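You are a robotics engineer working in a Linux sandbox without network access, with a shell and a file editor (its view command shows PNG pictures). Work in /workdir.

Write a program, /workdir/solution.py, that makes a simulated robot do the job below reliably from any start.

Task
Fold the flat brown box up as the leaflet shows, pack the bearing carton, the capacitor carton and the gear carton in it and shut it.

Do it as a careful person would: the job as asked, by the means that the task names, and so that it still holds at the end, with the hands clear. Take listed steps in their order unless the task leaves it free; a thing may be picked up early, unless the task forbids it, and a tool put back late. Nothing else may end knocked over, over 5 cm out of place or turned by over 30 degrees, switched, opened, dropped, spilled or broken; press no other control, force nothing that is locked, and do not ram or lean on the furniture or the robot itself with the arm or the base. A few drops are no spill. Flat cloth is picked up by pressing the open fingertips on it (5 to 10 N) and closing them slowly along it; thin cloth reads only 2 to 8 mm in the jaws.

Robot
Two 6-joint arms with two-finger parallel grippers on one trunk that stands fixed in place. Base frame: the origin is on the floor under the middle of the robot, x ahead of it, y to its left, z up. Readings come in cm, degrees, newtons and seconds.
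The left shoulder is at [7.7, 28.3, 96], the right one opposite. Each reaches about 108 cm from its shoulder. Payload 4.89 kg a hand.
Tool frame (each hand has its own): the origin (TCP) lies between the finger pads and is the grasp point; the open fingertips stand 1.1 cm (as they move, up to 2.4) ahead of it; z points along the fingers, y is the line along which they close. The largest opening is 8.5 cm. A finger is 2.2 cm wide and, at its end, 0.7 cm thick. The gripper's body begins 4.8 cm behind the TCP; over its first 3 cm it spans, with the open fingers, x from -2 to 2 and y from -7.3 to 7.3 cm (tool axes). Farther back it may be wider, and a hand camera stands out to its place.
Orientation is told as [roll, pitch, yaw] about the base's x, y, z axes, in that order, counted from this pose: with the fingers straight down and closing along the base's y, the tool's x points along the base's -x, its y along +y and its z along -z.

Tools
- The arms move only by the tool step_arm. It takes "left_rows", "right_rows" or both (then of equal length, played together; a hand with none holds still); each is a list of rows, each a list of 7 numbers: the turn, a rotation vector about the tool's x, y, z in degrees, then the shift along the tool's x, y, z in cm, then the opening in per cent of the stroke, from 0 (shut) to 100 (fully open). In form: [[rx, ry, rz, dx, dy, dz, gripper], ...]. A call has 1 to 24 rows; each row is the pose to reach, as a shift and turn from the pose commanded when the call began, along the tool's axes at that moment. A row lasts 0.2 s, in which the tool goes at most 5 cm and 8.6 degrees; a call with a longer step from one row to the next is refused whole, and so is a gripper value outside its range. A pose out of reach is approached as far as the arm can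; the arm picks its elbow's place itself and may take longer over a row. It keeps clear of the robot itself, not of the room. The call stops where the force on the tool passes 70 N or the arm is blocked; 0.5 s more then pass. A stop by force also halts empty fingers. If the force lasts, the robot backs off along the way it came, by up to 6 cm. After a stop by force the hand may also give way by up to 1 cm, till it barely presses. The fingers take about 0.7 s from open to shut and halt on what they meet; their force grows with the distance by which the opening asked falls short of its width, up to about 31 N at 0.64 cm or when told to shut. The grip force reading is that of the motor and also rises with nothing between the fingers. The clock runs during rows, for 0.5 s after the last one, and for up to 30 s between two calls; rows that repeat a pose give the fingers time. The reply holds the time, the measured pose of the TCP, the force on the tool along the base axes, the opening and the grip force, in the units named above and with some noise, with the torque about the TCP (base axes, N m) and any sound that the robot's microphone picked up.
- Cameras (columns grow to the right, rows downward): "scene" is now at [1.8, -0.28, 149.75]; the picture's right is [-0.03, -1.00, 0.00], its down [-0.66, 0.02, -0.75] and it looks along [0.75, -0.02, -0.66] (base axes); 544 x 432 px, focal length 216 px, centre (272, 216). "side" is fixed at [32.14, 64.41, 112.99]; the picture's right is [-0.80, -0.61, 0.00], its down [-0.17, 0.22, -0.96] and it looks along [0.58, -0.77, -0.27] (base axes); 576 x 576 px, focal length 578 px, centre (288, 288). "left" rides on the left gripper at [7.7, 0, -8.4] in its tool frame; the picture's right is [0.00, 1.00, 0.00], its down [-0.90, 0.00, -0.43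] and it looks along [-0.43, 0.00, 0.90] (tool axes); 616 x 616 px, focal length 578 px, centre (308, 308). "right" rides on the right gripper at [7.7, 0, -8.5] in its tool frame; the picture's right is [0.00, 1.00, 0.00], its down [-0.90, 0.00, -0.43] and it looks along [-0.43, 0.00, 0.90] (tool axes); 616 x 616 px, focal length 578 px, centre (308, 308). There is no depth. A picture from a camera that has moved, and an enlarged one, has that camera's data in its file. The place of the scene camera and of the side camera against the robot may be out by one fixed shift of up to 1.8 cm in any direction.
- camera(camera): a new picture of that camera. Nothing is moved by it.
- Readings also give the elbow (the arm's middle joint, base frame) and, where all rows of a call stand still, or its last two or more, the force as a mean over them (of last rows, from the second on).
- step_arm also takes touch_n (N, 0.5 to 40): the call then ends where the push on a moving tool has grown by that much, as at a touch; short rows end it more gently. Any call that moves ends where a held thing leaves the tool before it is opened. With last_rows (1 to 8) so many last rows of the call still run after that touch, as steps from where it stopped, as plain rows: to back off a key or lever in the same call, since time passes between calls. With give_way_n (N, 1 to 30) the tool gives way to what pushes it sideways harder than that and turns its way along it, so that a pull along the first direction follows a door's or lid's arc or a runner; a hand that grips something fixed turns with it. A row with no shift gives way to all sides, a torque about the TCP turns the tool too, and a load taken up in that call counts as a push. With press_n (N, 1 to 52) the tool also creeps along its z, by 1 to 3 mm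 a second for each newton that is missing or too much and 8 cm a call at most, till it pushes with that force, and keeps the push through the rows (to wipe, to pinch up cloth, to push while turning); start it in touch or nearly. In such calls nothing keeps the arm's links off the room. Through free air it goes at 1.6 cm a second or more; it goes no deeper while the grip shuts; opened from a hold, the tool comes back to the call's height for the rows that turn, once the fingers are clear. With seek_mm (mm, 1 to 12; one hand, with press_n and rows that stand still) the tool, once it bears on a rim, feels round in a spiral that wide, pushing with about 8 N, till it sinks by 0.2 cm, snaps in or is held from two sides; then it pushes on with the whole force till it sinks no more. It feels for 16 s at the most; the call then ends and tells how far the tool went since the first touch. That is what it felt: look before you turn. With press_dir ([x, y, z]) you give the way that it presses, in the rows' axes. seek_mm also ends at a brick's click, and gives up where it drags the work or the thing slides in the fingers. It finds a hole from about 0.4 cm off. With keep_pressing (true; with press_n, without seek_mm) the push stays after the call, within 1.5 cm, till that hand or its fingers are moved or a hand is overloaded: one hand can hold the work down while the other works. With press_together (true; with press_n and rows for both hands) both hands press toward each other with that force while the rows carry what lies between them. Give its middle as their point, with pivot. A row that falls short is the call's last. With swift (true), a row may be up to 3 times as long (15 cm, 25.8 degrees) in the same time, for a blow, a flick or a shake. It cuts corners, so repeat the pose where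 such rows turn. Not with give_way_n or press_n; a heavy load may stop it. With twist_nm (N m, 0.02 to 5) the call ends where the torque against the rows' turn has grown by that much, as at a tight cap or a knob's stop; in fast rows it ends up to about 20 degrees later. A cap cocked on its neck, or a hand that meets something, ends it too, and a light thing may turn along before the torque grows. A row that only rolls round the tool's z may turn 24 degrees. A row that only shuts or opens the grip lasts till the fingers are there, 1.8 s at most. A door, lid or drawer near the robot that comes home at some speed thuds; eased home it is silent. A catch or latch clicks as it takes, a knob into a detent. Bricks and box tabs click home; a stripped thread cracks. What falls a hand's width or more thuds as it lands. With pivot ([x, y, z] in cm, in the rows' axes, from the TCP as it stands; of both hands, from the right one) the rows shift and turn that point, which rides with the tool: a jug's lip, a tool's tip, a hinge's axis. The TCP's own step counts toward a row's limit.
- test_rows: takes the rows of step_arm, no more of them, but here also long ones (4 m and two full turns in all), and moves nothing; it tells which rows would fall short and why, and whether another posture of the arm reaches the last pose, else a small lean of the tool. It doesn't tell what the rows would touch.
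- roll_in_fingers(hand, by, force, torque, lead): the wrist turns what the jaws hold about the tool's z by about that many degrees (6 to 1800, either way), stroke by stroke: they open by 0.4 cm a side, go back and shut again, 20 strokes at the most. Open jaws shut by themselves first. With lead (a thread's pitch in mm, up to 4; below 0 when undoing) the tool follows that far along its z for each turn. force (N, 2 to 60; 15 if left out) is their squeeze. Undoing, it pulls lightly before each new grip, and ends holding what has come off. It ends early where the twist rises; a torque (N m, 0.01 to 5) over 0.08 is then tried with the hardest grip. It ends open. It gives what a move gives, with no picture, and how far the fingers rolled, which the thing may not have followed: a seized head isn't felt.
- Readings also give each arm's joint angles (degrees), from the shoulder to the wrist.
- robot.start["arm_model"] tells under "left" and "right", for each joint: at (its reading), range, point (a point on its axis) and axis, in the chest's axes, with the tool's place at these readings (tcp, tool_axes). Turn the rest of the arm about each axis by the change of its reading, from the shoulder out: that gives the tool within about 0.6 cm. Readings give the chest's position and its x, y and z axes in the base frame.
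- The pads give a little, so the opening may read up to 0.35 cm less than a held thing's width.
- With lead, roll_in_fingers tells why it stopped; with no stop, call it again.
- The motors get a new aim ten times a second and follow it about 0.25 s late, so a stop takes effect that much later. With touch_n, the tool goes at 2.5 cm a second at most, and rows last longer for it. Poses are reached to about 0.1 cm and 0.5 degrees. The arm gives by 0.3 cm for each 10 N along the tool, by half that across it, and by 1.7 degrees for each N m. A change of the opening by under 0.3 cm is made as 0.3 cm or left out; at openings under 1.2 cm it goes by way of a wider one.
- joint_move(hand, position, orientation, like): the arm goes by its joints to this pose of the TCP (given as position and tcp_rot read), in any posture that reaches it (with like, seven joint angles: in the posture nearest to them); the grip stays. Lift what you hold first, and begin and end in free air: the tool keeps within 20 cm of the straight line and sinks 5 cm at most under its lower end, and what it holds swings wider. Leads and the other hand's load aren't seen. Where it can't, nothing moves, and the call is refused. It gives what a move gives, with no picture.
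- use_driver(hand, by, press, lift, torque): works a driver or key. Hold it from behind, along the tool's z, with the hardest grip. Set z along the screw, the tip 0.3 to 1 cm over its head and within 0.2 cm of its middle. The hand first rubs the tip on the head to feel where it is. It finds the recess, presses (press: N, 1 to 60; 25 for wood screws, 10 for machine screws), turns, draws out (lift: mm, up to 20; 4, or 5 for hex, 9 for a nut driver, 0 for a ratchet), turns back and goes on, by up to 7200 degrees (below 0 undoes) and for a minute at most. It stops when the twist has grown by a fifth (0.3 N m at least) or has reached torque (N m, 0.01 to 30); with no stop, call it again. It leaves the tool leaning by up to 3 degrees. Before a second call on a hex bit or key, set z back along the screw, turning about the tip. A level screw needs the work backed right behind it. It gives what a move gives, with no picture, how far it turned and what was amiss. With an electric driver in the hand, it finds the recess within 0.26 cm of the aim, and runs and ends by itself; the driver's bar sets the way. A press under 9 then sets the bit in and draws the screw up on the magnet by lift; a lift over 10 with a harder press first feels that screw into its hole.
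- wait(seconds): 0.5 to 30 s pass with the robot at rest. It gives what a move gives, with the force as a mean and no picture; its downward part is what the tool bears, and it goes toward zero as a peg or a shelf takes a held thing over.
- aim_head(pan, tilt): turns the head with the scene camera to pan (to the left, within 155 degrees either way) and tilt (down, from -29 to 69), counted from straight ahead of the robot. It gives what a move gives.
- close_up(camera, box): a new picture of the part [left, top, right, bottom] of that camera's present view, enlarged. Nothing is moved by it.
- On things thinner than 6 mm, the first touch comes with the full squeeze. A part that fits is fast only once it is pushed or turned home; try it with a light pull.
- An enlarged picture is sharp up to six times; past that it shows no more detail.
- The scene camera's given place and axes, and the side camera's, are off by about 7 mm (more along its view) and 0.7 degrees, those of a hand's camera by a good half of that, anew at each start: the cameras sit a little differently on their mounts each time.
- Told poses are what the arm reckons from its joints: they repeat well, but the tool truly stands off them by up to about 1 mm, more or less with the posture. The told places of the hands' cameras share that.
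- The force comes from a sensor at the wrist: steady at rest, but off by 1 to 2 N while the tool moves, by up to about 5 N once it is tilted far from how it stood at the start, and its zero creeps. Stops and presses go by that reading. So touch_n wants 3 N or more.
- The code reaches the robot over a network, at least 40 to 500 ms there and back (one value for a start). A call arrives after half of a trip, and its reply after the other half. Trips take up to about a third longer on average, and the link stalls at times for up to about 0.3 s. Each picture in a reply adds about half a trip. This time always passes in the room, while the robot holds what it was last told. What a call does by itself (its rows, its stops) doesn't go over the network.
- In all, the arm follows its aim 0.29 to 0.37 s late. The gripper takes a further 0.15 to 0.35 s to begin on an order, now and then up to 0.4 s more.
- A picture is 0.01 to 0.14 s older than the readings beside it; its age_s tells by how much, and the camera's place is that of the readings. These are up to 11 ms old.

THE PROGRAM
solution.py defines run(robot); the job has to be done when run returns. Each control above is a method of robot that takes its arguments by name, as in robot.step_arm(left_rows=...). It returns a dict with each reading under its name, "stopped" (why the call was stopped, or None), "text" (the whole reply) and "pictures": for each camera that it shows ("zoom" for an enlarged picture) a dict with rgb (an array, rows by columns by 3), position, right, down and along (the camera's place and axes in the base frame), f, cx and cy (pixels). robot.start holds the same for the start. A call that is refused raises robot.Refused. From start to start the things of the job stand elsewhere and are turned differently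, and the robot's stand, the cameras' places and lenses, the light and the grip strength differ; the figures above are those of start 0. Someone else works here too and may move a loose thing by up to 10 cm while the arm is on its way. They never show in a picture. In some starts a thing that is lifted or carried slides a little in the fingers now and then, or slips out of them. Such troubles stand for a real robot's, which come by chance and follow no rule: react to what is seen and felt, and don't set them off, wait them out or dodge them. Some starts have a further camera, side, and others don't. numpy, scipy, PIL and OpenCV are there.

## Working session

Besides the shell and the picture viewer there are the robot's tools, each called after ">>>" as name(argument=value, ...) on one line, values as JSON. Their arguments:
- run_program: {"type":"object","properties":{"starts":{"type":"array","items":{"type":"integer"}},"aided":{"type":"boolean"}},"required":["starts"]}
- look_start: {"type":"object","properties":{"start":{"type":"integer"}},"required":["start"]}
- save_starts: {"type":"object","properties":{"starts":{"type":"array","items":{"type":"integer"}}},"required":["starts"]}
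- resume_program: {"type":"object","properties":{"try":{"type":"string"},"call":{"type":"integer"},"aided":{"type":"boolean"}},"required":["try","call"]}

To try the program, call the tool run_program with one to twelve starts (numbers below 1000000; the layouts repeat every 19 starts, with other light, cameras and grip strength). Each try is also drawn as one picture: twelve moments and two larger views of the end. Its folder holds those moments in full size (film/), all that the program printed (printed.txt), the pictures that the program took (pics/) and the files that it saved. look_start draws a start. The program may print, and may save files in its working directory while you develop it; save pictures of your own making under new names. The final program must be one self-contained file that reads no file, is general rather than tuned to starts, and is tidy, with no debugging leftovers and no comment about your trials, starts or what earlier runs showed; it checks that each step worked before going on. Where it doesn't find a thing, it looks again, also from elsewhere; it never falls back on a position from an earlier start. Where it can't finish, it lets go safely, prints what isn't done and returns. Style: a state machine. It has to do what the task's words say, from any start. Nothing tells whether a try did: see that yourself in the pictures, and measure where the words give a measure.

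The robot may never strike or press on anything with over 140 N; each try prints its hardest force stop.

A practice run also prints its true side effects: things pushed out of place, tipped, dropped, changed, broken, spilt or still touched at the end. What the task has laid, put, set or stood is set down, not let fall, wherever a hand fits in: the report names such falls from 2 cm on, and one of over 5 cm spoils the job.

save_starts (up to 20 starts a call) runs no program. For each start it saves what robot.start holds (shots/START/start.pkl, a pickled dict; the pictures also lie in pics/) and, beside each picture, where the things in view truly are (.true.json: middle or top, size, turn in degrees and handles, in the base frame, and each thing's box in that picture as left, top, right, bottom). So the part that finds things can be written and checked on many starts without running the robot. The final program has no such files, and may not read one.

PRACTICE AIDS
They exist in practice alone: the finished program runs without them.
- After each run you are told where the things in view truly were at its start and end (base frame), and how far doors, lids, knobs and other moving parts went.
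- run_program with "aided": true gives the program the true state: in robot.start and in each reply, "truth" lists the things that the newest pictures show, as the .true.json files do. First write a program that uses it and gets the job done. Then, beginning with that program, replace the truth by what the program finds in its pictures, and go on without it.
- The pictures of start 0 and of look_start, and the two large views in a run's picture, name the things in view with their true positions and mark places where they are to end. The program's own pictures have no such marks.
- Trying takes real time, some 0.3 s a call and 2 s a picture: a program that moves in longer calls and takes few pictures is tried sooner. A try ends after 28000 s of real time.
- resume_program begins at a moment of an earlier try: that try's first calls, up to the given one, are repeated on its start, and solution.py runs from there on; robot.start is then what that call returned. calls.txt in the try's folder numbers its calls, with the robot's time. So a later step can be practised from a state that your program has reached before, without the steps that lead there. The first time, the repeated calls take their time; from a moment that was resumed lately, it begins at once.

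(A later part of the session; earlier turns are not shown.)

```bash
cd /workdir/dev && sed -n 1,330p job.py
```

```text
# ---------------------------------------------------------------- the job

SLOTS = {"bearing": vec(-4.9, -0.2, CARD), "capacitor": vec(0.2, -0.2, CARD), "gear": vec(5.1, -0.2, CARD)}
# Where to look for a carton, in this order: u, v, the hand's turn and its greatest lean.
POSTS = (22, -15, 0, 30), (0, 0, 0, 30), (20, 10, 0, 30), (12, 2, -90, 0), (20, -38, 0, 30), (2, -26, 0, 30), (2, 22, 0, 30)
PARKED = {LEFT: tip_at(vec(-6, 26, 24), UPRIGHT), RIGHT: tip_at(vec(-6, -44, 24), UPRIGHT)}
BLANK_ENDS = {LEFT: (vec(0, 18.2, 0), -V), RIGHT: (vec(0, -32.3, 0), V)}
AHEAD = vec(70, 0, 76)  # about where a bench's top is, for the first look
WORK_PLACE = 72.3, 16.5  # as far out as the arms can fold, and so far left that the raised lid leaves room to pick
OTHER = {LEFT: RIGHT, RIGHT: LEFT}
TRIES = 6


def side_on(point, push):
    """The pose of upright shut fingers with their flat side, which does not climb a cut edge, at a point."""
    return tip_against(point, attitude(90 * push[1]), push)


def on_front_wall(lean=35):
    """The left hand's pose with the end of its fingers on the front wall's outer top corner."""
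    axes = attitude(-90, lean, V)
    return tip_at(vec(0, 8.3, 5.1) - 0.55 * axes[:, 0], axes)


def behind_lid(wall, lid, radius, lean):
    """The right hand's pose with its fingertips on the lid's outer face."""
    return Crease.of("lid", {"back wall": wall}).tip_on(lid, radius, attitude(90, lean, -V))


def inner_crease(wall, roll):
    """The inner wall's crease, with its angles counted from the bench."""
    crease = Crease.of("inner wall", {"front wall": wall, "inner wall": roll})
    return Crease(crease.point, crease.length, V)


def above(grasp, height=10.0):
    """The pose from which a grasp is approached: half way back along the fingers, the rest straight up."""
    drawn = grasp.drawn_back(min(5.0, height / 2))
    return drawn.moved((grasp.place[2] + height - drawn.place[2]) * Z)


def between(*states, count=6):
    """Even steps through a list of states, without the first."""
    return [state for a, b in zip(states, states[1:]) for state in np.linspace(a, b, count + 1)[1:]]


HOLDS = {
    "floor": (RIGHT, tip_at(vec(0, -3, CARD + 0.35), attitude(0, 35, -V)), 26),
    "front wall": (LEFT, on_front_wall(), 22),
    "lid": (LEFT, tip_at(vec(0, -15.5, CARD + 0.45), attitude(-90, 25, V)), 28),
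}


class Job:
    """The states of the job. Each does its step, checks it and names the state that comes next."""

    def __init__(self, robot):
        self.arms = Arms(robot)
        self.eyes = Eyes(robot, self.arms)
        self.aside = {hand: [Pose([48, y, self.arms.aim[hand].place[2] + 3], UPRIGHT)] for hand, y in ((LEFT, 42), (RIGHT, -42))}
        self.box = None
        self.angles = {name: 0.0 for name in RANGES}
        self.unsure = set()  # creases that were worked on since the last look
        self.last_worked, self.worked = set(), set()
        self.bench_edge = None
        self.locked = False
        self.held_at = None
        self.cartons = {}
        self.waiting = list(CARTONS)
        self.carrier = self.carton_in_hand = None

    # ------------------------------------------------------------ moving and looking

    def at(self, hand):
        return self.box.inverse() @ self.arms.aim[hand]

    def go(self, hand, *poses, **options):
        """Moves a hand through poses given in the box frame."""
        self.arms.go(hand, *[self.box @ pose for pose in poses], **options)

    def feel(self, hand, shift, **options):
        return self.arms.feel(hand, self.box.axes @ shift, **options)

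    def way(self, hand, goal, height):
        """Up and across to above the goal, with the fingertips no lower than height; in the base frame."""
        here = self.at(hand)
        way = [here.moved((height - here.tip[2]) * Z)] if here.tip[2] < height - 0.5 else []
        return [self.box @ pose for pose in way + [goal.moved(max(0.0, height - goal.tip[2]) * Z)]]

    def travel(self, hand, goal, height=9.0):
        """Goes to the goal over the box, feeling its way down for the last stretch."""
        self.arms.fly({hand: self.way(hand, goal, height)})
        if goal.tip[2] < height:
            self.go(hand, goal, pace=0.5, touch_n=8)

    def park(self, *hands):
        self.arms.fly({hand: self.way(hand, PARKED[hand], 12) for hand in hands})

    def look(self, hand, u=0.0, v=0.0, axes=UPRIGHT):
        """Takes a hand's camera over a point of the box and measures where the box and its panels are."""
        self.travel(hand, tip_at(vec(u, v, 2), axes).drawn_back(21), height=12)
        self.measure(hand)

    def measure(self, hand):
        self.worked |= self.unsure
        self.box, self.angles = self.eyes.measure(hand, self.box, self.angles, self.unsure, self.worked)
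        self.last_worked, self.unsure = self.unsure or self.last_worked, set()

    def expect(self, name, low, high=180):
        if not low <= self.angles[name] <= high:
            raise Trouble(f"the {name} stands at {self.angles[name]:.0f} degrees")

    def hold(self, place):
        """Presses the box down with one hand, which goes on pressing while the other works."""
        if self.held_at != place:
            hand, pose, force = HOLDS[place]
            self.held_at = None
            self.travel(hand, pose.moved(0.8 * Z))
            if not self.feel(hand, -1.5 * Z, force=4, pace=0.2):
                raise Trouble(f"the {place} is not under the holding hand")
            self.arms.press(hand, force)
            self.held_at = place

    def let_go(self):
        """Sets down what is carried and takes both hands off the box, the holding one last."""
        if self.carrier and self.arms.measured(self.carrier).gap > self.arms.aim[self.carrier].gap + 0.5:
            self.arms.feel(self.carrier, -25 * Z, pace=0.4)
        for hand in (LEFT, RIGHT) if self.held_at == "floor" else (RIGHT, LEFT):
            gap = self.arms.measured(hand).gap
            if gap > 0.15:  # a front wall that is not locked springs open, and would wedge in narrow jaws
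                self.arms.grip(hand, min(STROKE, gap + 1.5) if self.locked else STROKE)
            if self.box and self.at(hand).tip[2] < 21:
                self.arms.move({hand: [self.arms.aim[hand].drawn_back(8)]}, pace=2.0)
        self.held_at = self.carrier = None
        if self.box:
            self.park(*HANDS)

    # ------------------------------------------------------------ ways of folding

    def lower_beside(self, hand, edge):
        """Lowers the fingertips by a panel's edge to just over the bench, or deeper where the panel stands out over it."""
        if self.feel(hand, -(self.at(hand).tip[2] + 0.4) * Z):
            self.go(hand, self.at(hand).moved(0.04 * Z))
        elif (self.box @ edge)[0] > self.bench_edge - 1.6:
            self.go(hand, self.at(hand).moved(0.45 * Z))

    def pry_up(self, hand, name, crease, squeeze=0.75, angle=53):
        """Lifts a panel that lies flat, by the friction of the fingertips on its cut edge."""
        self.unsure.add(name)
        edge = crease.back(0, crease.length)
        self.travel(hand, side_on(edge + 0.8 * crease.out + 0.7 * Z, -crease.out))
        self.lower_beside(hand, edge)
        if not self.feel(hand, -1.6 * crease.out):
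            raise Trouble("a panel's edge is not where it was seen")
        show(self, 'edge', [hand])  #DEV
        start, radius = self.at(hand), crease.length - squeeze
        arc = [start.moved(radius * crease.along(angle * share) - crease.length * crease.out)
               for share in (0, 0, 0.15, 0.35, 0.55, 0.78, 1, 1)]
        self.go(hand, *arc, *[arc[-1].moved(by * crease.along(angle)) for by in (0.4, squeeze + 1.5)], pace=4.5)

    def sweep(self, hand, crease, rest, angle, seconds):
        """Folds a panel that stands off by rest degrees up to angle, holds it there and lets it go."""
        self.travel(hand, crease.pushing(rest).moved(1.3 * crease.out), height=7)
        self.go(hand, *[crease.pushing(a) for a in steps(rest, angle, 9)], pace=1.0)
        self.arms.wait(seconds)
        show(self, 'swept', [hand]); self.peek()  #DEV
        away = crease.pushing(90).moved((crease.length * cos(0.58 * angle - 14) + 0.5) * crease.out)
        self.go(hand, *[crease.pushing(a) for a in steps(angle, 90, 14)], away, away.moved(4 * Z), pace=1.5)

    def fold_flat_panel(self, hand, name, place, wanted, angle, seconds, pry_v=0.0, sweep_v=0.0):
        """Pries a panel off the bench and folds it past square, so far that it springs back to wanted."""
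        if self.angles[name] >= wanted:
            return
        self.hold(place)
        crease = Crease.of(name, self.angles, v=pry_v)
        spot = 0.5 * crease.point[0], crease.point[1]
        if self.angles[name] < 11:
            self.pry_up(hand, name, crease)
            self.look(hand, *spot)
            self.expect(name, 11)
        self.unsure |= family({name})
        self.sweep(hand, Crease.of(name, self.angles, v=sweep_v), self.angles[name] - 3, angle, seconds)
        self.look(hand, *spot)
        self.expect(name, wanted)

    def swing_ear(self, hand, side, end, axes):
        """Swings an ear in round its upright crease, well past square."""
        name = f"{NAME[side]} {end} ear"
        self.unsure |= {name, f"{NAME[side]} side"}
        crease = Crease.of(name, self.angles, u=10.05 * side)
        radius = crease.length - 1.2
        self.travel(hand, crease.tip_on(0, radius, axes).moved(2.8 * side * U), height=7)
        self.go(hand, *[crease.tip_on(a, radius, axes) for a in [*steps(0, 165, 10), *[165] * 10]], pace=1.5)
        back = [crease.tip_on(a, radius, axes) for a in steps(165, 75, 15)]
        self.go(hand, *back, back[-1].moved(5 * Z), pace=1.5)

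    def square_side(self, side):
        """Nudges a side back upright, which the folding of its ear has leant outward."""
        crease = Crease.of(f"{NAME[side]} side", self.angles, v=1.0)
        clear, home = (tip_against(crease.back(a, 3.4), UPRIGHT, -crease.out) for a in (58, 97))
        self.travel(LEFT, clear, height=6.5)
        self.go(LEFT, *[home] * 6, clear, clear.moved(4 * Z), pace=0.6)

    # ------------------------------------------------------------ states: folding

    def seek_blank(self):
        """Looks for the blank with the head, ahead and to either side, and then from above with each hand."""
        for camera, y in ("scene", 0), ("scene", 45), ("scene", -45), (LEFT, 15), (RIGHT, -15):
            if camera == 'scene' and OPT.get('blind'): continue  #DEV
            point = AHEAD + y * V
            if camera == "scene":
                self.eyes.face(point)
                view = self.eyes.close_up(point, 60)
            else:
                self.arms.fly({camera: [Pose([70, y, 128], attitude(0, 22, -U))]})
                view = self.eyes.view(camera)
                self.arms.fly(self.aside)
            if blank := self.eyes.find_blank(view, point):
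                if y:
                    self.eyes.face(AHEAD)
                return blank
        raise Trouble("the blank is nowhere to be seen")

    def survey(self):
        """Finds the blank and the bench's edge, and learns how the cameras sit on their mounts."""
        self.arms.fly(self.aside)
        self.eyes.forget_cameras()
        self.box = self.seek_blank()
        views = [self.eyes.close_up(self.box @ vec(0, -7, 0), 34)]
        for yaw, lean, outward in ((-80, 24, 1.0), (80, 10, 0.0), (0, 10, 0.0)):
            poses = {hand: tip_at(vec(0, v, 0), attitude(way * yaw, lean, way * outward * V - U)).drawn_back(23)
                     for hand, v, way in ((LEFT, 9, 1), (RIGHT, -22, -1))}
            self.arms.fly({hand: [self.box @ pose] for hand, pose in poses.items()})
            views += [self.eyes.view(hand) for hand in HANDS]
        self.box = self.eyes.calibrate(views, self.box)
        self.bench_edge = self.eyes.find_bench_edge(self.box)
        return "place_blank"

    def place_blank(self):
        """Takes the blank lightly between the fingertips at its two ends and slides it to the work place."""
        def beside(hand, gap, height):
            end, inward = BLANK_ENDS[hand]
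            return side_on(end - gap * inward + height * Z, inward)

        def squeeze(gap):
            self.arms.fly({hand: [self.box @ beside(hand, gap, level[hand])] * 4 for hand in HANDS}, pace=0.7)
            return (self.arms.force(LEFT) - self.arms.force(RIGHT)) @ self.box.axes[:, 1] / 2

        self.arms.fly({hand: self.way(hand, beside(hand, 1.8, 0), 6) for hand in HANDS})
        was = self.box
        self.measure(LEFT)
        if max(np.linalg.norm(was @ end - self.box @ end) for end, _ in BLANK_ENDS.values()) > 1.5:
            raise Trouble("the blank has been moved")
        if self.arms.move({hand: [self.box @ beside(hand, 1.8, 1.2)] for hand in HANDS}, pace=0.5, touch_n=8):
            raise Trouble("something lies beside the blank")
        felt = {hand: self.arms.aim[hand].tip[2] for hand in HANDS if self.feel(hand, -2.2 * Z, pace=0.15)}
        if not felt:
            raise Trouble("the bench is not at the height where it was seen")
        self.box = self.eyes.settle(self.box, np.mean(list(felt.values())))
        level = {hand: felt.get(hand, self.box.place[2]) - self.box.place[2] + 0.05 for hand in HANDS}
        show(self, 'bench'); print(felt)  #DEV
        squeeze(1.8)
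        idle = squeeze(0.5)
        gap = next((gap for gap in np.arange(0.05, -0.5, -0.05) if squeeze(gap) - idle > 2), None)
        show(self, f'squeezed {gap} {idle}')  #DEV
        if gap is None:
            raise Trouble("the blank is not between the hands")
        goal = level_pose(min(self.bench_edge + 10, WORK_PLACE[0]), WORK_PLACE[1], self.box.place[2], 0)
        self.arms.fly({hand: [pose @ beside(hand, gap, level[hand]) for pose in self.box.toward(goal, 16)] for hand in HANDS})
        self.box = goal
        show(self, 'carried')  #DEV
        self.arms.fly({hand: [goal @ beside(hand, 0.9, height) for height in (level[hand], 10)] for hand in HANDS}, pace=2.5)
        self.look(LEFT)
        off = goal.inverse() @ self.box
        if abs(off.place[0]) > 1.2 or abs(off.place[1]) > 2 or abs(off.yaw) > 3:
            raise Trouble("the blank slipped on the way")
        return "fold_sides"

    def fold_sides(self):
        for word in NAME.values():
            self.fold_flat_panel(LEFT, f"{word} side", "floor", 81, 153, 25, pry_v=1.0, sweep_v=1.0)
        return "fold_front_ears"

    def fold_front_ears(self):
        self.hold("floor")
        for side, word in NAME.items():
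            if self.angles[f"{word} front ear"] < 78:
                self.swing_ear(LEFT, side, "front", UPRIGHT)
                self.square_side(side)
                self.look(LEFT, 3 * side, 5)
                self.expect(f"{word} front ear", 78)
        return "raise_front_wall"

    def raise_front_wall(self):
        """Pries the inner wall off the bench and sweeps it over the front wall, to break in their creases."""
        self.hold("floor")
        if self.angles["inner wall"] + self.angles["front wall"] < 11:
            self.pry_up(LEFT, "inner wall", Crease(vec(0, 13.3, HALF), 4.9, V), squeeze=0.65, angle=65)
            self.look(LEFT, 0, 13)
            self.expect("inner wall", 11)
        self.unsure |= {"front wall", "inner wall"}
        states = (0, 16), (4, 45), (18, 72), (55, 75), (88, 80), (90, 105)
        way = [inner_crease(wall, roll).pushing(wall + roll) for wall, roll in [states[0], *between(*states, count=4)]]
        self.travel(LEFT, way[0].moved(1.3 * V))
        self.go(LEFT, *way, *way[-1:] * 5, pace=0.9)
        self.go(LEFT, *way[:-14:-1], way[-13].moved(3 * V + 5 * Z), pace=1.5)
        self.look(LEFT, 0, 10)
        self.expect("front wall", 30)
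        return "lock_front_wall"

    def roll_inner_wall(self):
        """Rolls the inner wall over the ears with the left jaws.

        The inner finger slides toward the crease as it pushes, which keeps the tabs clear of the floor.
        """
        def wide(v, z):
            return tip_at(vec(-5, v, z), attitude(0, 55, V), STROKE, finger=1)

        def jaws(roll):
            inner = inner_crease(90, roll).back(90 + roll, np.interp(roll, [57, 90, 180], [2.5, 3.8, 2.5]))
            outer = vec(0, np.interp(roll, [130, 180], [7.95, 8.2]), min(3.6, inner[2]))
            span = inner - outer
            lean = np.degrees(np.arctan2(span[2], -span[1]))
            return tip_at(outer - 5 * U, attitude(0, lean, V), np.linalg.norm(span), finger=1)

        self.travel(LEFT, wide(16.6, 4.6))
        self.go(LEFT, wide(12.5, 1.7), wide(10.3, 1.9), wide(7.95, 3.6), pace=0.9)
        way = [self.box @ jaws(roll) for roll in steps(57, 180, 6)]
```

```bash
cd /workdir/dev && cat eyes2.py; cat t10.py; ls ../runs/060_start*/pics
```

```text
# ---------------------------------------------------------------- eyes

BOX = Figure.box()
FLAT = np.zeros(len(RANGES))
YAWS = range(-45, 46, 3)
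CARD_COLOUR = vec(0, -0.2, -0.52)
CASTS = np.outer([-1, 0, 1, 2], [0, 0.06, 0.15])  # the colour casts that a camera may have, from warm to cold
MOUNT_ERRORS = {"scene": vec(1.2, 1.2, 1.4, 0.6, 0.6, 0.6), **{hand: vec(0.3, 0.3, 0.4, 0.35, 0.35, 0.35) for hand in HANDS}}


def state_of(pose, angles=None):
    return vec(*pose.place, pose.yaw, *([angles[name] for name in RANGES] if angles else []))


def family(names):
    """These panels and all that hang on them."""
    found = set(names)
    for name, panel in PANELS.items():
        if panel.parent in found:
            found.add(name)
    return found


class Eyes:
    """Takes pictures and fits the box and the cartons to them."""

    def __init__(self, robot, arms):
        self.robot, self.arms = robot, arms
        self.mounts, self.tints = {}, {}  # how each camera sits on its mount, and its colour cast
        self.survey, self.surveyed = [], None  # the pictures of the flat blank, and its state in them
        self.overview = None

    def forget_cameras(self):
        self.mounts = {camera: np.zeros(6) for camera in MOUNT_ERRORS}
        self.tints = {camera: np.zeros(3) for camera in MOUNT_ERRORS}

    # ------------------------------------------------------------ taking pictures

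    def _view(self, camera, picture):
        balls = np.vstack([self.arms.balls(hand, self.arms.joint_angles(hand), self.arms.measured(hand).gap) for hand in HANDS])
        return View(camera, picture, balls, self.tints[camera]).mounted(self.mounts[camera])

    def view(self, camera):
        return self._view(camera, self.robot.camera(camera=camera)["pictures"][camera])

    def face(self, point):
        """Turns the head to a point."""
        way = point - self.view("scene").pose.place
        self.robot.aim_head(pan=float(np.degrees(np.arctan2(way[1], way[0]))),
                            tilt=float(np.degrees(np.arctan2(-way[2], np.linalg.norm(way[:2])))))
        self.overview = self.view("scene")

    def close_up(self, point, half):
        """The scene camera's picture of all within half of a point, as far as it is in its view."""
        whole = self.overview
        size = np.array(whole.colour.shape[1::-1])
        span = size * min(0.5, whole.focal * half / ((point - whole.pose.place) @ whole.pose.axes[:, 2]) / size[0])
        middle = np.clip(whole.pixels(point), span, size - span)
        box = [*(middle - span).astype(int).tolist(), *(middle + span).astype(int).tolist()]
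        return self._view("scene", self.robot.close_up(camera="scene", box=box)["pictures"]["zoom"])

    # ------------------------------------------------------------ fitting

    def fit(self, figure, state, spread, views, reaches, left_out=(), cameras=()):
        """Moves a state, and the mounts of the named cameras, till the figure's rims lie on the pictures' edges."""
        start = np.concatenate([state, *[np.zeros(6) for _ in cameras]])
        scale = np.concatenate([spread, *[MOUNT_ERRORS[camera] for camera in cameras]])
        free = np.flatnonzero(scale)
        values = np.concatenate([state, *[self.mounts[camera] for camera in cameras]])

        def take(values):
            self.mounts.update(zip(cameras, values[len(state):].reshape(-1, 6)))
            for view in views if cameras else ():
                view.mounted(self.mounts[view.camera])
            return values[:len(state)]

        def misses(values):
            poses = figure.poses(take(values))
            return np.concatenate([some.misses(poses) for some in edges])

        for reach in reaches:
            edges = [Edges(view, figure, take(values), reach, left_out) for view in views]
            miss, weight = misses(values), np.tanh(np.concatenate([some.strength for some in edges]) / 0.2) ** 2 / 0.3 ** 2
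            rates = np.array([misses(values + 0.01 * scale * np.eye(len(values))[k]) - miss for k in free]).T / 0.01
            step = np.zeros(len(free))
            for width in np.geomspace(reach, max(0.06, reach / 5), 6):
                trust = rates.T * weight / (1 + ((miss + rates @ step) / width) ** 2)
                step = -np.linalg.solve(trust @ rates + np.eye(len(free)), trust @ miss + (values - start)[free] / scale[free])
            values[free] += step * scale[free]
        return take(values)

    @staticmethod
    def scores(figure, state, views, reach=0.15, left_out=()):
        """The part and the score of each rim point in view."""
        edges = [Edges(view, figure, state, reach, left_out) for view in views]
        return np.concatenate([some.parts for some in edges]), np.concatenate([some.score() for some in edges])

    def rating(self, state, views, maps, left_out=()):
        """How well a state of the box agrees with the pictures, by its edges and by its silhouette."""
        return (self.scores(BOX, state, views, 0.25, left_out)[1].sum()
                + sum(plan.score(BOX, state, left_out) for plan in maps))

    def unfold(self, state, views, maps, unsure):
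        """Tries the unsure creases through their ranges, from the floor outward, keeping the likeliest few states."""
        names = [name for name in PANELS if name in unsure]
        states = [state]
        for done, name in enumerate(names, 1):
            left_out, scored = family(names[done:]), []
            index = 4 + list(RANGES).index(name)
            for known in states:
                trials = [vec(*known[:index], angle, *known[index + 1:])
                          for angle in steps(*RANGES[name], 1.5 if name in ("back wall", "lid") else 3)]
                sums = [self.rating(trial, views, maps, left_out) - 0.02 * abs(trial[index] - state[index]) for trial in trials]
                scored += [(total, trial) for k, (total, trial) in enumerate(zip(sums, trials))
                           if total == max(sums[max(0, k - 2):k + 3])]
            states = [trial for _, trial in sorted(scored, key=lambda pair: -pair[0])[:3]]
        return states

    # ------------------------------------------------------------ the box

    def find_blank(self, view, point):
        """The flat blank's pose, if the view shows it anywhere round a point, at about its height."""
        places = [point + rise * Z for rise in range(-12, 13, 4)]
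        found = [Map(view.without_cast(cast), "card", place, 62, 0.6).locate(BOX, vec(*place, 0, *FLAT), YAWS)
                 for cast, place in product(CASTS, places)]
        match, state = max(found, key=lambda pair: pair[0])
        print('     locate', match, state[:4])  #DEV
        if match < 0.5:
            return None
        self.balance([view], level_pose(*state[:4]))
        return level_pose(*self.fit(BOX, state, vec(3, 3, 3, 4, *FLAT), [view], (2, 1.2, 0.6, 0.4))[:4])

    def balance(self, views, box):
        """Learns the cameras' colour casts from the flat blank, and takes them out of the pictures."""
        spots = box @ np.array([(u, v, CARD) for u in range(-6, 7, 2) for v in range(-28, 16, 2)])
        for camera in {view.camera for view in views}:
            own = [view for view in views if view.camera == camera]
            colours = np.vstack([view.colour_at(view.pixels(spots))[view.shows(spots)] for view in own])
            if len(colours) < 20:
                raise Trouble(f"the {camera} camera does not show the blank")
            colour = np.median(colours, axis=0)
            cast = colour - colour[0] - CARD_COLOUR
            self.tints[camera] += cast
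            for view in own:
                view.colour -= cast

    def calibrate(self, views, box):
        """Fits the flat blank and the cameras' mounts to pictures from several sides."""
        self.survey = views
        self.balance(views, box)
        state = self.fit(BOX, vec(*state_of(box), *FLAT), vec(3, 3, 3, 3, *FLAT), views,
                         (3, 2, 1.2, 0.8, 0.5, 0.3, 0.2, 0.2), cameras=list(self.mounts))
        quality = [self.scores(BOX, state, [view])[1].mean() for view in views]
        print('     calibrated', state[:4], np.array(quality), self.mounts)  #DEV
        if min(quality) < 0.1:
            raise Trouble("the pictures of the blank do not agree")
        self.surveyed = state
        return level_pose(*state[:4])

    def settle(self, box, height):
        """Fits the survey's pictures anew to the bench's height as it was felt. Tells the box's corrected pose."""
        was = self.surveyed
        spread = vec(3, 3, 0.02, 3, *FLAT)
        self.surveyed = self.fit(BOX, vec(*was[:2], height, *was[3:]), spread, self.survey, (0.5, 0.3, 0.2), cameras=list(self.mounts))
        print('     settled', self.surveyed[:4], self.mounts)  #DEV
        return level_pose(*(state_of(box) + (self.surveyed - was)[:4]))

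    def measure(self, hand, box, angles, unsure, worked):
        """Where the box is and how its creases stand, by the scene camera and a hand's. Unworked creases stay flat."""
        views = [self.close_up(box @ vec(0, -7, 2), 30), self.view(hand)]
        lying = vec(1.5, 1.5, 0, 3, *FLAT)
        bending = vec(0.5, 0.5, 0, 1, *[4 * (name in worked) for name in RANGES])
        loose = family(unsure)
        state = self.fit(BOX, state_of(box, angles), lying, views, (1.2, 0.6, 0.3), loose)
        quality = self.scores(BOX, state, views, 0.2, loose)[1].mean()
        if quality < 0.2:
            views[0] = self.close_up(box @ vec(0, -7, 2), 45)
            rough = Map(views[0], "card", state, 55, 0.5).locate(BOX, state, YAWS, loose)[1]
            guesses = [vec(*(near[:2] + shift), *near[2:]) for near in (state, rough) for shift in product((-1.5, 0, 1.5), repeat=2)]
            fits = [self.fit(BOX, guess, lying, views, (1.2, 0.6, 0.3), loose) for guess in guesses]
            state = max(fits, key=lambda trial: self.scores(BOX, trial, views, 0.2, loose)[1].sum())
            print('     locate', rough[:4], state[:4])  #DEV
        maps = [Map(view, "card", state[:3] - 7 * V, 34, 0.34) for view in views]
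        for _ in range(2):
            fits = [self.fit(BOX, trial, bending, views, (0.4, 0.2)) for trial in self.unfold(state, views, maps, unsure)]
            state = max(fits, key=lambda trial: self.rating(trial, views, maps))
            parts, scores = self.scores(BOX, state, views, 0.2)
            unsure = {name for name in worked - unsure if scores[parts == name].sum() < -2.5}
            self.report = quality, scores.mean(), unsure, views, state  #DEV
            if not unsure:
                break
        if scores.mean() < 0.12:
            raise Trouble("the box does not look as it should")
        return level_pose(*state[:4]), dict(zip(RANGES, state[4:]))

    def find_bench_edge(self, box):
        """How far ahead the bench begins: where its top, followed toward the robot, changes its shade."""
        plan = Map(self.survey[0].mounted(self.mounts["scene"]), "card", box @ vec(0, -7, 0), 34, 0.5)
        bare = plan.seen & (cv2.dilate(plan.likeness, np.ones((3, 3))) < 0.3)
        for row in range(len(bare) // 2, 3, -1):
            columns = bare[row - 3:row + 4].all(axis=0)
            if columns.sum() > 10:
                nearer, farther = (np.median(plan.colour[first:first + 3, columns], axis=0) for first in (row - 3, row + 1))
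                if np.abs(np.median(farther - nearer, axis=0)).max() > 0.2:
                    return plan.cells[row, 0, 0] - 0.7
        return box.place[0] - 12

    # ------------------------------------------------------------ the cartons

    def find_carton(self, name, view, middle, half, nearest, share):
        """The carton within half of a point and no nearer than nearest, if that share of its top's outline shows.

        It may lie on any of its faces, or up on the box's wall.
        """
        def locate(figure, point, half, grain, step):
            plan = Map(view, name, point, half, grain)
            plan.likeness[plan.cells[..., 0] < nearest] = 0
            return plan.locate(figure, vec(*point, 0), range(-90, 90, step), FLANKS)

        view, fits = view.without_print(middle, dark=name == "gear"), []
        match, rough = locate(Figure.carton(name, CARTONS[name]), middle, half, 0.33, 15)
        sight = view.pose.place - rough[:3]
        for turns, height, bonus in ((0, 0, 0.08), (1, 0, 0), (2, 0, 0), (0, 4.9, 0)):
            size = np.roll(CARTONS[name], turns)
            size[:2].sort()
            figure = Figure.carton(name, size)
            state = locate(figure, rough[:3] + height / sight[2] * sight, 9, 0.2, 6)[1]
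            state = self.fit(figure, state, vec(1, 1, 0.3, 8), [view], (0.7, 0.4, 0.25, 0.2))
            parts, scores = self.scores(figure, state, [view])
            top = scores[parts == "top"]
            count = len(figure.panels["top"].rim)
            fits.append((top.sum() / count + bonus, (top > 0).sum() / count, state, size))
        _, outlined, state, size = max(fits, key=lambda fit: fit[0])
        self.report = match, [round(fit[0], 2) for fit in fits], outlined, state, size  #DEV
        if match < 0.35 or outlined < share:
            return None
        symmetry = 90 if size[0] == size[1] else 180
        return Carton(level_pose(*state[:3], (state[3] + symmetry / 2) % symmetry - symmetry / 2), size)
"""replay find+calibrate of runs, with extra casts"""
import sys,os
runs=sys.argv[1:]; sys.argv=sys.argv[:1]
exec(open('/workdir/dev/evalrun.py').read().split("if __name__")[0])
_p=print
def print(*a,**k): OUT.append(a)
from multiprocessing import Pool
def one(job):
    global OUT
    run,target=job; OUT=[]
    cv2.setNumThreads(1)
    E=Replay(run)
    lg=[l for l in E.log if l['kind']=='measure']
    old=lg[0]['tints'] if lg else None
    def load(v):
        E.arms.reading=v['reading']; rgb=cv2.imread(v['file'])[...,::-1].astype(float)
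        if target is not None and old is not None:
            have=CARD_COLOUR+old[v['name']]
            g=np.exp(vec(0,*target)-have); g/=g.mean()
            rgb=np.clip((rgb+6)*g-6,0,255)
        return E._view(v['name'],dict(v['cam'],rgb=rgb))
    E.load=load; E.cur=E.log[0]; t=time.process_time()
    try:
        b=E.find_blank(E.load(E.cur['views'][0]),vec(70,0,76)); o=f"{run} {target} m{OUT[-1][1]:.2f} find {err(b,allT(E.cur))} {time.process_time()-t:.1f}s"
        if E.log[1]['kind']!='calibrate': return o
        l=E.log[1]; views=[E.load(v) for v in l['views']]
        b=E.calibrate(views,b); q=OUT[-1][2].min(); b=E.settle(b,76.03); edge=E.find_bench_edge(b)
        return o+f" q{q:.2f} settle {err(b,allT(l))} edge {edge:.1f} dtint {max(abs(E.tints[c]-old[c]).max() for c in old) if target is None else 0:.3f}"
    except Trouble as e: return f"{run} {target} TROUBLE {e} {OUT[-1][1:3]}"
jobs=[(r,t) for r in runs for t in (None,(-0.05,-0.2),(-0.3,-0.72),(-0.08,-0.55),(-0.26,-0.36))]
with Pool(os.cpu_count()) as p:
    for o in p.imap(one,jobs): _p(o)
../runs/060_start301/pics:
000_left.json
000_left.png
000_right.json
000_right.png
000_scene.json
000_scene.png
000_side.json
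000_side.png
004_left.json
004_left.png
006_scene.json
006_scene.png
008_scene.json
008_scene.png
009_zoom.json
009_zoom.png
011_left.json
011_left.png
012_right.json
012_right.png
015_left.json
015_left.png
016_right.json
016_right.png
018_left.json
018_left.png
019_right.json
019_right.png
024_left.json
024_left.png
027_scene.json
027_scene.png
029_scene.json
029_scene.png
030_zoom.json
030_zoom.png
032_left.json
032_left.png
033_right.json
033_right.png
036_left.json
036_left.png
037_right.json
037_right.png
039_left.json
039_left.png
040_right.json
040_right.png
045_left.json
045_left.png
048_scene.json
048_scene.png
050_scene.json
050_scene.png
051_zoom.json
051_zoom.png
053_left.json
053_left.png
054_right.json
054_right.png
057_left.json
057_left.png
058_right.json
058_right.png
060_left.json
060_left.png
061_right.json
061_right.png
066_left.json
066_left.png
069_scene.json
069_scene.png
071_scene.json
071_scene.png
072_zoom.json
072_zoom.png
074_left.json
074_left.png
075_right.json
075_right.png
078_left.json
078_left.png
079_right.json
079_right.png
081_left.json
081_left.png
082_right.json
082_right.png
087_left.json
087_left.png
090_scene.json
090_scene.png
092_scene.json
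092_scene.png
093_zoom.json
093_zoom.png
095_left.json
095_left.png
096_right.json
096_right.png
099_left.json
099_left.png
100_right.json
100_right.png
102_left.json
102_left.png
103_right.json
103_right.png
109_left.json
109_left.png
111_scene.json
111_scene.png
113_scene.json
113_scene.png
114_zoom.json
114_zoom.png
116_left.json
116_left.png
117_right.json
117_right.png
119_left.json
119_left.png
120_right.json
120_right.png
123_left.json
123_left.png
124_right.json
124_right.png

../runs/060_start304/pics:
000_left.json
000_left.png
000_right.json
000_right.png
000_scene.json
000_scene.png
000_side.json
000_side.png
004_left.json
004_left.png
006_scene.json
006_scene.png
008_scene.json
008_scene.png
009_zoom.json
009_zoom.png
012_left.json
012_left.png
013_right.json
013_right.png
015_left.json
015_left.png
016_right.json
016_right.png
018_left.json
018_left.png
019_right.json
019_right.png
026_left.json
026_left.png
029_scene.json
029_scene.png
031_scene.json
031_scene.png
032_zoom.json
032_zoom.png
035_left.json
035_left.png
036_right.json
036_right.png
038_left.json
038_left.png
039_right.json
039_right.png
041_left.json
041_left.png
042_right.json
042_right.png
049_left.json
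049_left.png
052_scene.json
052_scene.png
054_scene.json
054_scene.png
055_zoom.json
055_zoom.png
058_left.json
058_left.png
059_right.json
059_right.png
061_left.json
061_left.png
062_right.json
062_right.png
064_left.json
064_left.png
065_right.json
065_right.png
072_left.json
072_left.png
075_scene.json
075_scene.png
077_scene.json
077_scene.png
078_zoom.json
078_zoom.png
080_left.json
080_left.png
081_right.json
081_right.png
084_left.json
084_left.png
085_right.json
085_right.png
087_left.json
087_left.png
088_right.json
088_right.png
095_left.json
095_left.png
097_scene.json
097_scene.png
099_scene.json
099_scene.png
100_zoom.json
100_zoom.png
102_left.json
102_left.png
103_right.json
103_right.png
106_left.json
106_left.png
107_right.json
107_right.png
109_left.json
109_left.png
110_right.json
110_right.png
116_left.json
116_left.png
118_scene.json
118_scene.png
120_scene.json
120_scene.png
121_zoom.json
121_zoom.png
123_left.json
123_left.png
124_right.json
124_right.png
126_left.json
126_left.png
127_right.json
127_right.png
130_left.json
130_left.png
131_right.json
131_right.png

../runs/060_start309/pics:
000_left.json
000_left.png
000_right.json
000_right.png
000_scene.json
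000_scene.png
000_side.json
000_side.png
004_left.json
004_left.png
006_scene.json
006_scene.png
008_scene.json
008_scene.png
009_zoom.json
009_zoom.png
016_left.json
016_left.png
019_scene.json
019_scene.png
021_scene.json
021_scene.png
022_zoom.json
022_zoom.png
025_left.json
025_left.png
026_right.json
026_right.png
028_left.json
028_left.png
029_right.json
029_right.png
032_left.json
032_left.png
033_right.json
033_right.png
038_left.json
038_left.png
041_scene.json
041_scene.png
043_scene.json
043_scene.png
044_zoom.json
044_zoom.png
047_left.json
047_left.png
048_right.json
048_right.png
050_left.json
050_left.png
051_right.json
051_right.png
054_left.json
054_left.png
055_right.json
055_right.png
060_left.json
060_left.png
063_scene.json
063_scene.png
065_scene.json
065_scene.png
066_zoom.json
066_zoom.png
069_left.json
069_left.png
070_right.json
070_right.png
072_left.json
072_left.png
073_right.json
073_right.png
075_left.json
075_left.png
076_right.json
076_right.png
082_left.json
082_left.png
085_scene.json
085_scene.png
087_scene.json
087_scene.png
088_zoom.json
088_zoom.png
090_left.json
090_left.png
091_right.json
091_right.png
094_left.json
094_left.png
095_right.json
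095_right.png
097_left.json
097_left.png
098_right.json
098_right.png
103_left.json
103_left.png
105_scene.json
105_scene.png
107_scene.json
107_scene.png
108_zoom.json
108_zoom.png
110_left.json
110_left.png
111_right.json
111_right.png
114_left.json
114_left.png
115_right.json
115_right.png
117_left.json
117_left.png
118_right.json
118_right.png
```

```bash
cd /workdir/dev && sed -n 330,630p job.py
```

```text
        way = [self.box @ jaws(roll) for roll in steps(57, 180, 6)]
        while way and (stopped := self.arms.move({LEFT: way}, pace=0.5)):
            if "held thing" not in stopped:
                raise Trouble(f"the inner wall does not roll over ({stopped})")
            way = way[1 + np.argmin([np.linalg.norm(pose.tip - self.arms.measured(LEFT).tip) for pose in way]):]
        if self.arms.grip(LEFT, 0) > 1.2:  # the tabs are caught on the floor: rocking the jaws draws them up
            show(self, 'jammed'); self.peek()  #DEV
            rocked, level = (tip_at(vec(-5, 7.7, z), attitude(0, lean, V)) for z, lean in ((2.4, 20), (3.0, 0)))
            self.go(LEFT, rocked, rocked, level, pace=0.5, swing=4.0)
        show(self, 'rolled'); self.peek()  #DEV
        if not 0.7 < self.arms.grip(LEFT, 0.62) < 1.2:
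            raise Trouble("the front wall is not in the jaws")

    def press_tabs_home(self):
        """Presses on the wall's top while the left jaws stroke it downward, harder each time till the tabs click."""
        self.held_at = None
        axes = attitude(90, 42, -V)
        wall = (self.box.inverse() @ self.arms.measured(LEFT)).place[1]
        self.travel(RIGHT, tip_at(vec(5.5, 0, 8), axes), height=8)
        self.go(RIGHT, tip_at(vec(5.5, wall - 0.4, 6.3) - 1.1 * axes[:, 0], axes), pace=0.5, touch_n=8)
        if not self.feel(RIGHT, -1.8 * Z, force=4, pace=0.2):
            raise Trouble("the front wall is not under the right hand")
        for force in (26, 38, 46, 52):
            self.arms.press(RIGHT, force)
            show(self, 'pressed'); self.peek()  #DEV
            self.go(LEFT, self.at(LEFT).moved(-0.45 * Z), pace=0.1)
            show(self, 'slid'); self.peek()  #DEV
            if self.arms.heard_click and force > 30:
                break
        off = self.at(RIGHT).moved(5 * Z)
        self.arms.fly({RIGHT: [self.box @ off, self.box @ off.moved(3 * Z - 16 * V)]}, pace=2.5)
        self.arms.grip(LEFT, 3.0)

    def lock_front_wall(self):
        self.hold("floor")
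        self.unsure |= {"front wall", "inner wall"}
        self.roll_inner_wall()
        self.press_tabs_home()
        self.locked |= self.arms.heard_click
        self.angles.update({"front wall": 90, "inner wall": 180})
        self.look(LEFT, 0, 4)
        self.peek()  #DEV
        self.expect("front wall", 84)
        self.expect("inner wall", 168, 195)
        if not self.locked:
            self.locked = True  # the wall stands by itself; if it does so once more, the tabs went in unheard
            raise Trouble("the tabs have not clicked into their slots")
        return "fold_back_ears"

    def fold_back_ears(self):
        self.hold("front wall")
        axes = attitude(0, 10, -V)
        for side, word in reversed(NAME.items()):
            if self.angles[f"{word} back ear"] < 78:
                self.swing_ear(RIGHT, side, "back", axes)
                self.look(RIGHT, 2 * side, -8, axes)
                self.expect(f"{word} back ear", 78)
        return "fold_lid_edges"

    def fold_lid_edges(self):
        """Folds the flap and the wings while the bench backs the lid. The flap is left springy, to hold the lid shut."""
        self.travel(RIGHT, tip_at(vec(0, -32, 16), UPRIGHT))
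        self.fold_flat_panel(RIGHT, "flap", "lid", 42, 110, 0.5)
        for word in NAME.values():
            self.fold_flat_panel(RIGHT, f"{word} wing", "lid", 83, 163, 3, pry_v=-19.4, sweep_v=-23.0)
        return "raise_back_wall"

    def raise_back_wall(self):
        """Takes the near wing in the jaws and swings the back wall up by it, with the lid."""
        def by_wing(wall, gap=0.0):
            lid = panel_poses(ORIGIN, {"back wall": wall})["lid"]
            return lid @ tip_at(vec(-8.15, -22.0, 1.75), attitude(-90, 55, -V)).opened(gap)

        rest = self.angles["back wall"]
        if rest < 25:
            self.hold("front wall")
            self.unsure |= {"back wall", "lid"}
            self.travel(RIGHT, by_wing(rest, 3.5), height=by_wing(rest).tip[2] + 6)
            if not 0.1 < self.arms.grip(RIGHT, 0) < 0.7:
                raise Trouble("the wing is not in the jaws")
            self.go(RIGHT, *[by_wing(wall) for wall in steps(rest, 88, 4)])
            self.arms.wait(25)
            self.go(RIGHT, *[by_wing(wall) for wall in steps(88, 52, 5)])
            self.arms.grip(RIGHT, 3.5)
            self.go(RIGHT, by_wing(52, 3.5).drawn_back(9))
            self.look(RIGHT, -4, -12, attitude(-60, 8, -V))
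            self.expect("back wall", 25)
        self.held_at = None
        self.park(*HANDS)
        return "find_carton"

    # ------------------------------------------------------------ states: packing and shutting

    def room(self, hand, way, name):
        """How near the arm comes to the box and the other cartons at poses in the base frame; less than any if out of reach."""
        things = [pose @ PANELS[part].rim for part, pose in panel_poses(self.box, self.angles).items() if part != "floor"]
        things = np.vstack(things + [carton.rim() for other, carton in self.cartons.items() if other != name])
        postures = [self.arms.posture(hand, pose) for pose in way]
        if any(posture is None for posture in postures):
            return -np.inf
        balls = np.vstack([self.arms.balls(hand, posture, way[0].gap) for posture in postures])
        return (np.linalg.norm(things[:, None] - balls[:, :3], axis=2) - balls[:, 3]).min()

    def plan_grasp(self, name):
        """The hand, its pose and the width to take a carton by: its ends if it can be, leant as the reach asks for."""
        carton, plans = self.cartons[name], []
        for hand, crosswise in product(HANDS, (0, 1)):
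            yaw = (carton.pose.yaw + 90 * crosswise + 90) % 180 - 90
            toward, width = turn(Z, yaw) @ -U, carton.size[1 - crosswise]
            for lean in range(0, 43, 3):
                grasp = tip_at(carton.pose.place + (0.45 + 1.1 * sin(lean)) * Z - 0.8 * sin(lean) * toward,
                               attitude(yaw, lean, toward), width).opened(width + 1.8)
                if (room := self.room(hand, [grasp, above(grasp)], name)) > -np.inf:
                    awkward = lean + abs(yaw) / 4 + 12 * (hand == RIGHT) + 40 * crosswise * np.ptp(carton.size[:2])
                    cost = awkward - 25 * min(room, 1.2)
                    plans.append((cost, hand, grasp if room > 0 else grasp.opened(width + 0.9), width))
                    print('   plan', hand, crosswise, round(yaw), lean, round(room, 1), round(cost))  #DEV
                    break
        if not plans:
            raise Trouble(f"the {name} carton is out of reach")
        return min(plans, key=lambda plan: plan[0])[1:]

    def plan_carry(self, hand, name, down):
        """The lowest way round the raised lid and over the far side, to above the pose down; in the box frame."""
        ways = []
        for height, axes in product((8.5, 11, 15, 19, 23), (down.axes, attitude(0, 24, -U))):
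            lifted = above(self.at(hand), height)
            gate = Pose(down.place + vec(13, -2, height + 0.5) - SLOTS[name], axes, down.gap)
            way = [lifted, *lifted.toward(gate, 6), *gate.toward(down.moved(height * Z), 2), down.moved(5.5 * Z)]
            ways.append((self.room(hand, [self.box @ pose for pose in way], name), way))
            if ways[-1][0] > 1:
                break
        print('   carry', [round(w[0], 2) for w in ways])  #DEV
        return max(ways, key=lambda way: way[0])[1]

    def spot(self, name, view, middle, half, share=0.7):
        """Notes where a view shows a carton. Tells whether it does."""
        carton = self.eyes.find_carton(name, view, middle, half, self.bench_edge, share)
        if carton:
            self.cartons[name] = carton
        return carton is not None

    def in_slot(self, name):
        corners = self.box.inverse() @ self.cartons[name].rim()
        return bool(np.abs(corners[:, 0]).max() < 7.9 and np.abs(corners[:, 1] + 0.5).max() < 6.9 and corners[:, 2].max() < 4.8
                    and abs(corners[:, 0].mean() - SLOTS[name][0]) < 1.1)

    def find_carton(self):
        """Looks for the next carton behind the box, then in it and all round it."""
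        name = self.waiting[0]
        for u, v, yaw, lean in POSTS:
            point = self.box @ vec(u, v, 0)
            hand = LEFT if point[1] > -5 else RIGHT
            post = tip_at(vec(u, v, 0), attitude(yaw, np.clip(point[0] - 68, 0, lean), -U)).drawn_back(30)
            self.arms.fly({hand: self.way(hand, post, 24), OTHER[hand]: self.way(OTHER[hand], PARKED[OTHER[hand]], 24)})
            view = self.eyes.view(hand)
            if [self.spot(other, view, point, 25) for other in self.waiting][0]:
                return "check_carton" if self.in_slot(name) else "pick_carton"
        raise Trouble(f"the {name} carton is nowhere to be seen")

    def pick_carton(self):
        """Takes the carton, after a last look from close by."""
        name = self.waiting[0]
        hand, grasp, width = self.plan_grasp(name)
        self.arms.fly({OTHER[hand]: self.way(OTHER[hand], PARKED[OTHER[hand]], 24)})
        self.arms.fly({hand: self.way(hand, self.box.inverse() @ above(grasp), 22)})
        self.arms.go(hand, above(grasp), pace=0.5, touch_n=8)
        was = self.cartons[name]
        if not self.spot(name, self.eyes.view(hand), was.pose.place, 12, 0.5) or not self.cartons[name].lies_like(was):
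            raise Trouble(f"the {name} carton has been moved")
        carton = self.cartons[name]
        grasp = carton.pose @ (was.pose.inverse() @ grasp)
        self.arms.fly({hand: [above(grasp), above(grasp, 4.0)]}, pace=2.0)
        self.arms.go(hand, grasp, pace=0.5, touch_n=5)
        gap = self.arms.grip(hand, width - 1.2)
        show(self, 'gripped', [hand]); snap(self, hand)  #DEV
        if abs(gap - width + 0.1) > 0.5:
            raise Trouble(f"the {name} carton is not in the jaws")
        self.carrier, self.carton_in_hand = hand, self.arms.aim[hand].inverse() @ carton.pose
        return "put_carton_in"

    def put_carton_in(self):
        name, hand, held = self.waiting[0], self.carrier, self.at(self.carrier)
        axes = attitude(0, min(22, np.degrees(np.arccos(min(1, -held.axes[2, 2])))), -U)
        down = Pose(SLOTS[name] - axes @ self.carton_in_hand.place, axes, held.gap)
        self.go(hand, *self.plan_carry(hand, name, down), pace=2.0, swing=5.0)
        show(self, 'over', [hand]); snap(self, hand); self.peek()  #DEV
        if not self.feel(hand, -6.3 * Z, force=4, pace=0.3) or self.at(hand).place[2] > down.place[2] + 1.9:
            raise Trouble(f"the {name} carton does not come down on the box's floor")
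        show(self, 'down', [hand]); self.peek()  #DEV
        self.arms.grip(hand, self.arms.measured(hand).gap + 1.0)
        self.carrier = None
        self.go(hand, self.at(hand).drawn_back(3), self.at(hand).drawn_back(3).moved(9 * Z), pace=1.5)
        return "check_carton"

    def check_carton(self):
        """Looks into the box, where all that was packed so far has to lie in its place."""
        self.arms.fly({RIGHT: self.way(RIGHT, PARKED[RIGHT], 24)})
        self.look(LEFT, -1, 0, attitude(0, 4, V))
        view = self.eyes.view(LEFT)
        packed = [name for name in CARTONS if name not in self.waiting[1:]]
        amiss = [name for name in packed if not (self.spot(name, view, self.box @ SLOTS[name], 10) and self.in_slot(name))]
        self.waiting = amiss + self.waiting[1:]
        if amiss:
            raise Trouble(f"the {amiss[0]} carton does not lie in its place")
        return "find_carton" if self.waiting else "shut_lid"

    def shut_lid(self):
        """The right hand lowers the lid while the left one holds the box and tucks the flap in."""
        def lower(*states, pace=0.5):
            self.go(RIGHT, *[behind_lid(*state) for state in between(*states)], pace=pace, touch_n=14)
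            show(self, 'lowered'); self.peek()  #DEV

        def rock(first, last):
            self.arms.press(LEFT, 15, *[self.box @ on_front_wall(lean).moved(slip) for lean in steps(first, last, 3)])
            show(self, 'rocked'); self.peek()  #DEV

        self.travel(RIGHT, PARKED[RIGHT], height=24)
        self.hold("front wall")
        self.measure(RIGHT)
        self.unsure = {"back wall", "lid", "flap"}
        wall, lid = self.angles["back wall"] - 10, self.angles["lid"]
        start = behind_lid(wall, lid, 12.5, 55)
        self.travel(RIGHT, start.moved(-9 * V), height=20)
        self.go(RIGHT, start)
        lower((wall, lid, 12.5, 55), (70, lid, 11, 55), (90, lid, 8.5, 50), (90, 64, 9.5, 32))
        slip = self.at(LEFT).place - on_front_wall().place
        rock(35, 0)
        lower((90, 64, 9.5, 32), (90, 70, 9.6, 31), pace=0.4)
        rock(0, 12)  # makes way for the lid's edge, while the fingertips still guide the flap
        lower((90, 70, 9.6, 31), (90, 79, 9.7, 30), pace=0.4)
        self.held_at = None
        off = self.at(LEFT).moved(2.5 * Z + 1.5 * V)  # outward too, for the lid's edge now overhangs the fingertips
        self.arms.fly({LEFT: [self.box @ off, self.box @ off.moved(4 * Z + 16 * V)]}, pace=1.5)
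        show(self, 'left'); self.peek()  #DEV
        lower((90, 79, 9.7, 30), (90, 91, 10, 15), pace=0.3)
        self.arms.wait(4)
        self.go(RIGHT, self.at(RIGHT).moved(2 * Z), pace=0.4)
        self.angles.update({"back wall": 88, "lid": 92, "flap": 88})
        self.unsure = {"lid", "near wing", "far wing"}
        self.look(RIGHT, 0, -2, attitude(90, 0))
        self.expect("lid", 88, 100)
        for word in NAME.values():
            self.expect(f"{word} wing", 45)
        return "withdraw"

    def withdraw(self):
        self.park(*HANDS)
        return None

    def recover(self, state):
        """Lets go after a trouble and looks at the box anew. Names the state to go on with."""
        self.let_go()
        if state in ("survey", "place_blank"):
            return "survey"
        self.unsure |= self.last_worked | (self.worked & {"back wall"})
        self.look(LEFT)
        return "find_carton" if state.endswith(("carton", "carton_in")) else state


STEPS = {
    "survey": "finding the blank",
    "place_blank": "laying the blank ready",
    "fold_sides": "folding up the sides",
    "fold_front_ears": "turning in the front ears",
    "raise_front_wall": "raising the front wall",
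    "lock_front_wall": "locking the front wall",
    "fold_back_ears": "turning in the back ears",
    "fold_lid_edges": "folding the lid's flap and wings",
    "raise_back_wall": "raising the back wall",
    "find_carton": "finding the cartons",
    "pick_carton": "picking the cartons",
    "put_carton_in": "putting the cartons in",
    "check_carton": "checking the cartons",
    "shut_lid": "shutting the lid",
    "withdraw": "taking the hands away",
}


def run(robot):
    dev_prepare(robot)  #DEV
    job, state, troubled, failures = Job(robot), "survey", False, Counter()
    job, state = dev_start(job, state)  #DEV
    while state and failures[state] < TRIES:
        try:
            if dev_state(job, state, troubled): return  #DEV
            state, troubled = job.recover(state) if troubled else getattr(job, state)(), False
        except (Trouble, robot.Refused) as trouble:
            print(f"Trouble with {STEPS[state]}: {trouble}.")
            failures[state] += 1
            troubled = True
    if state:
        with suppress(Trouble, robot.Refused):
            job.let_go()
        print("Not done:", ", ".join(list(STEPS.values())[list(STEPS).index(state):]) + ".")
    else:
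        print("The box is folded, packed and shut.")
```

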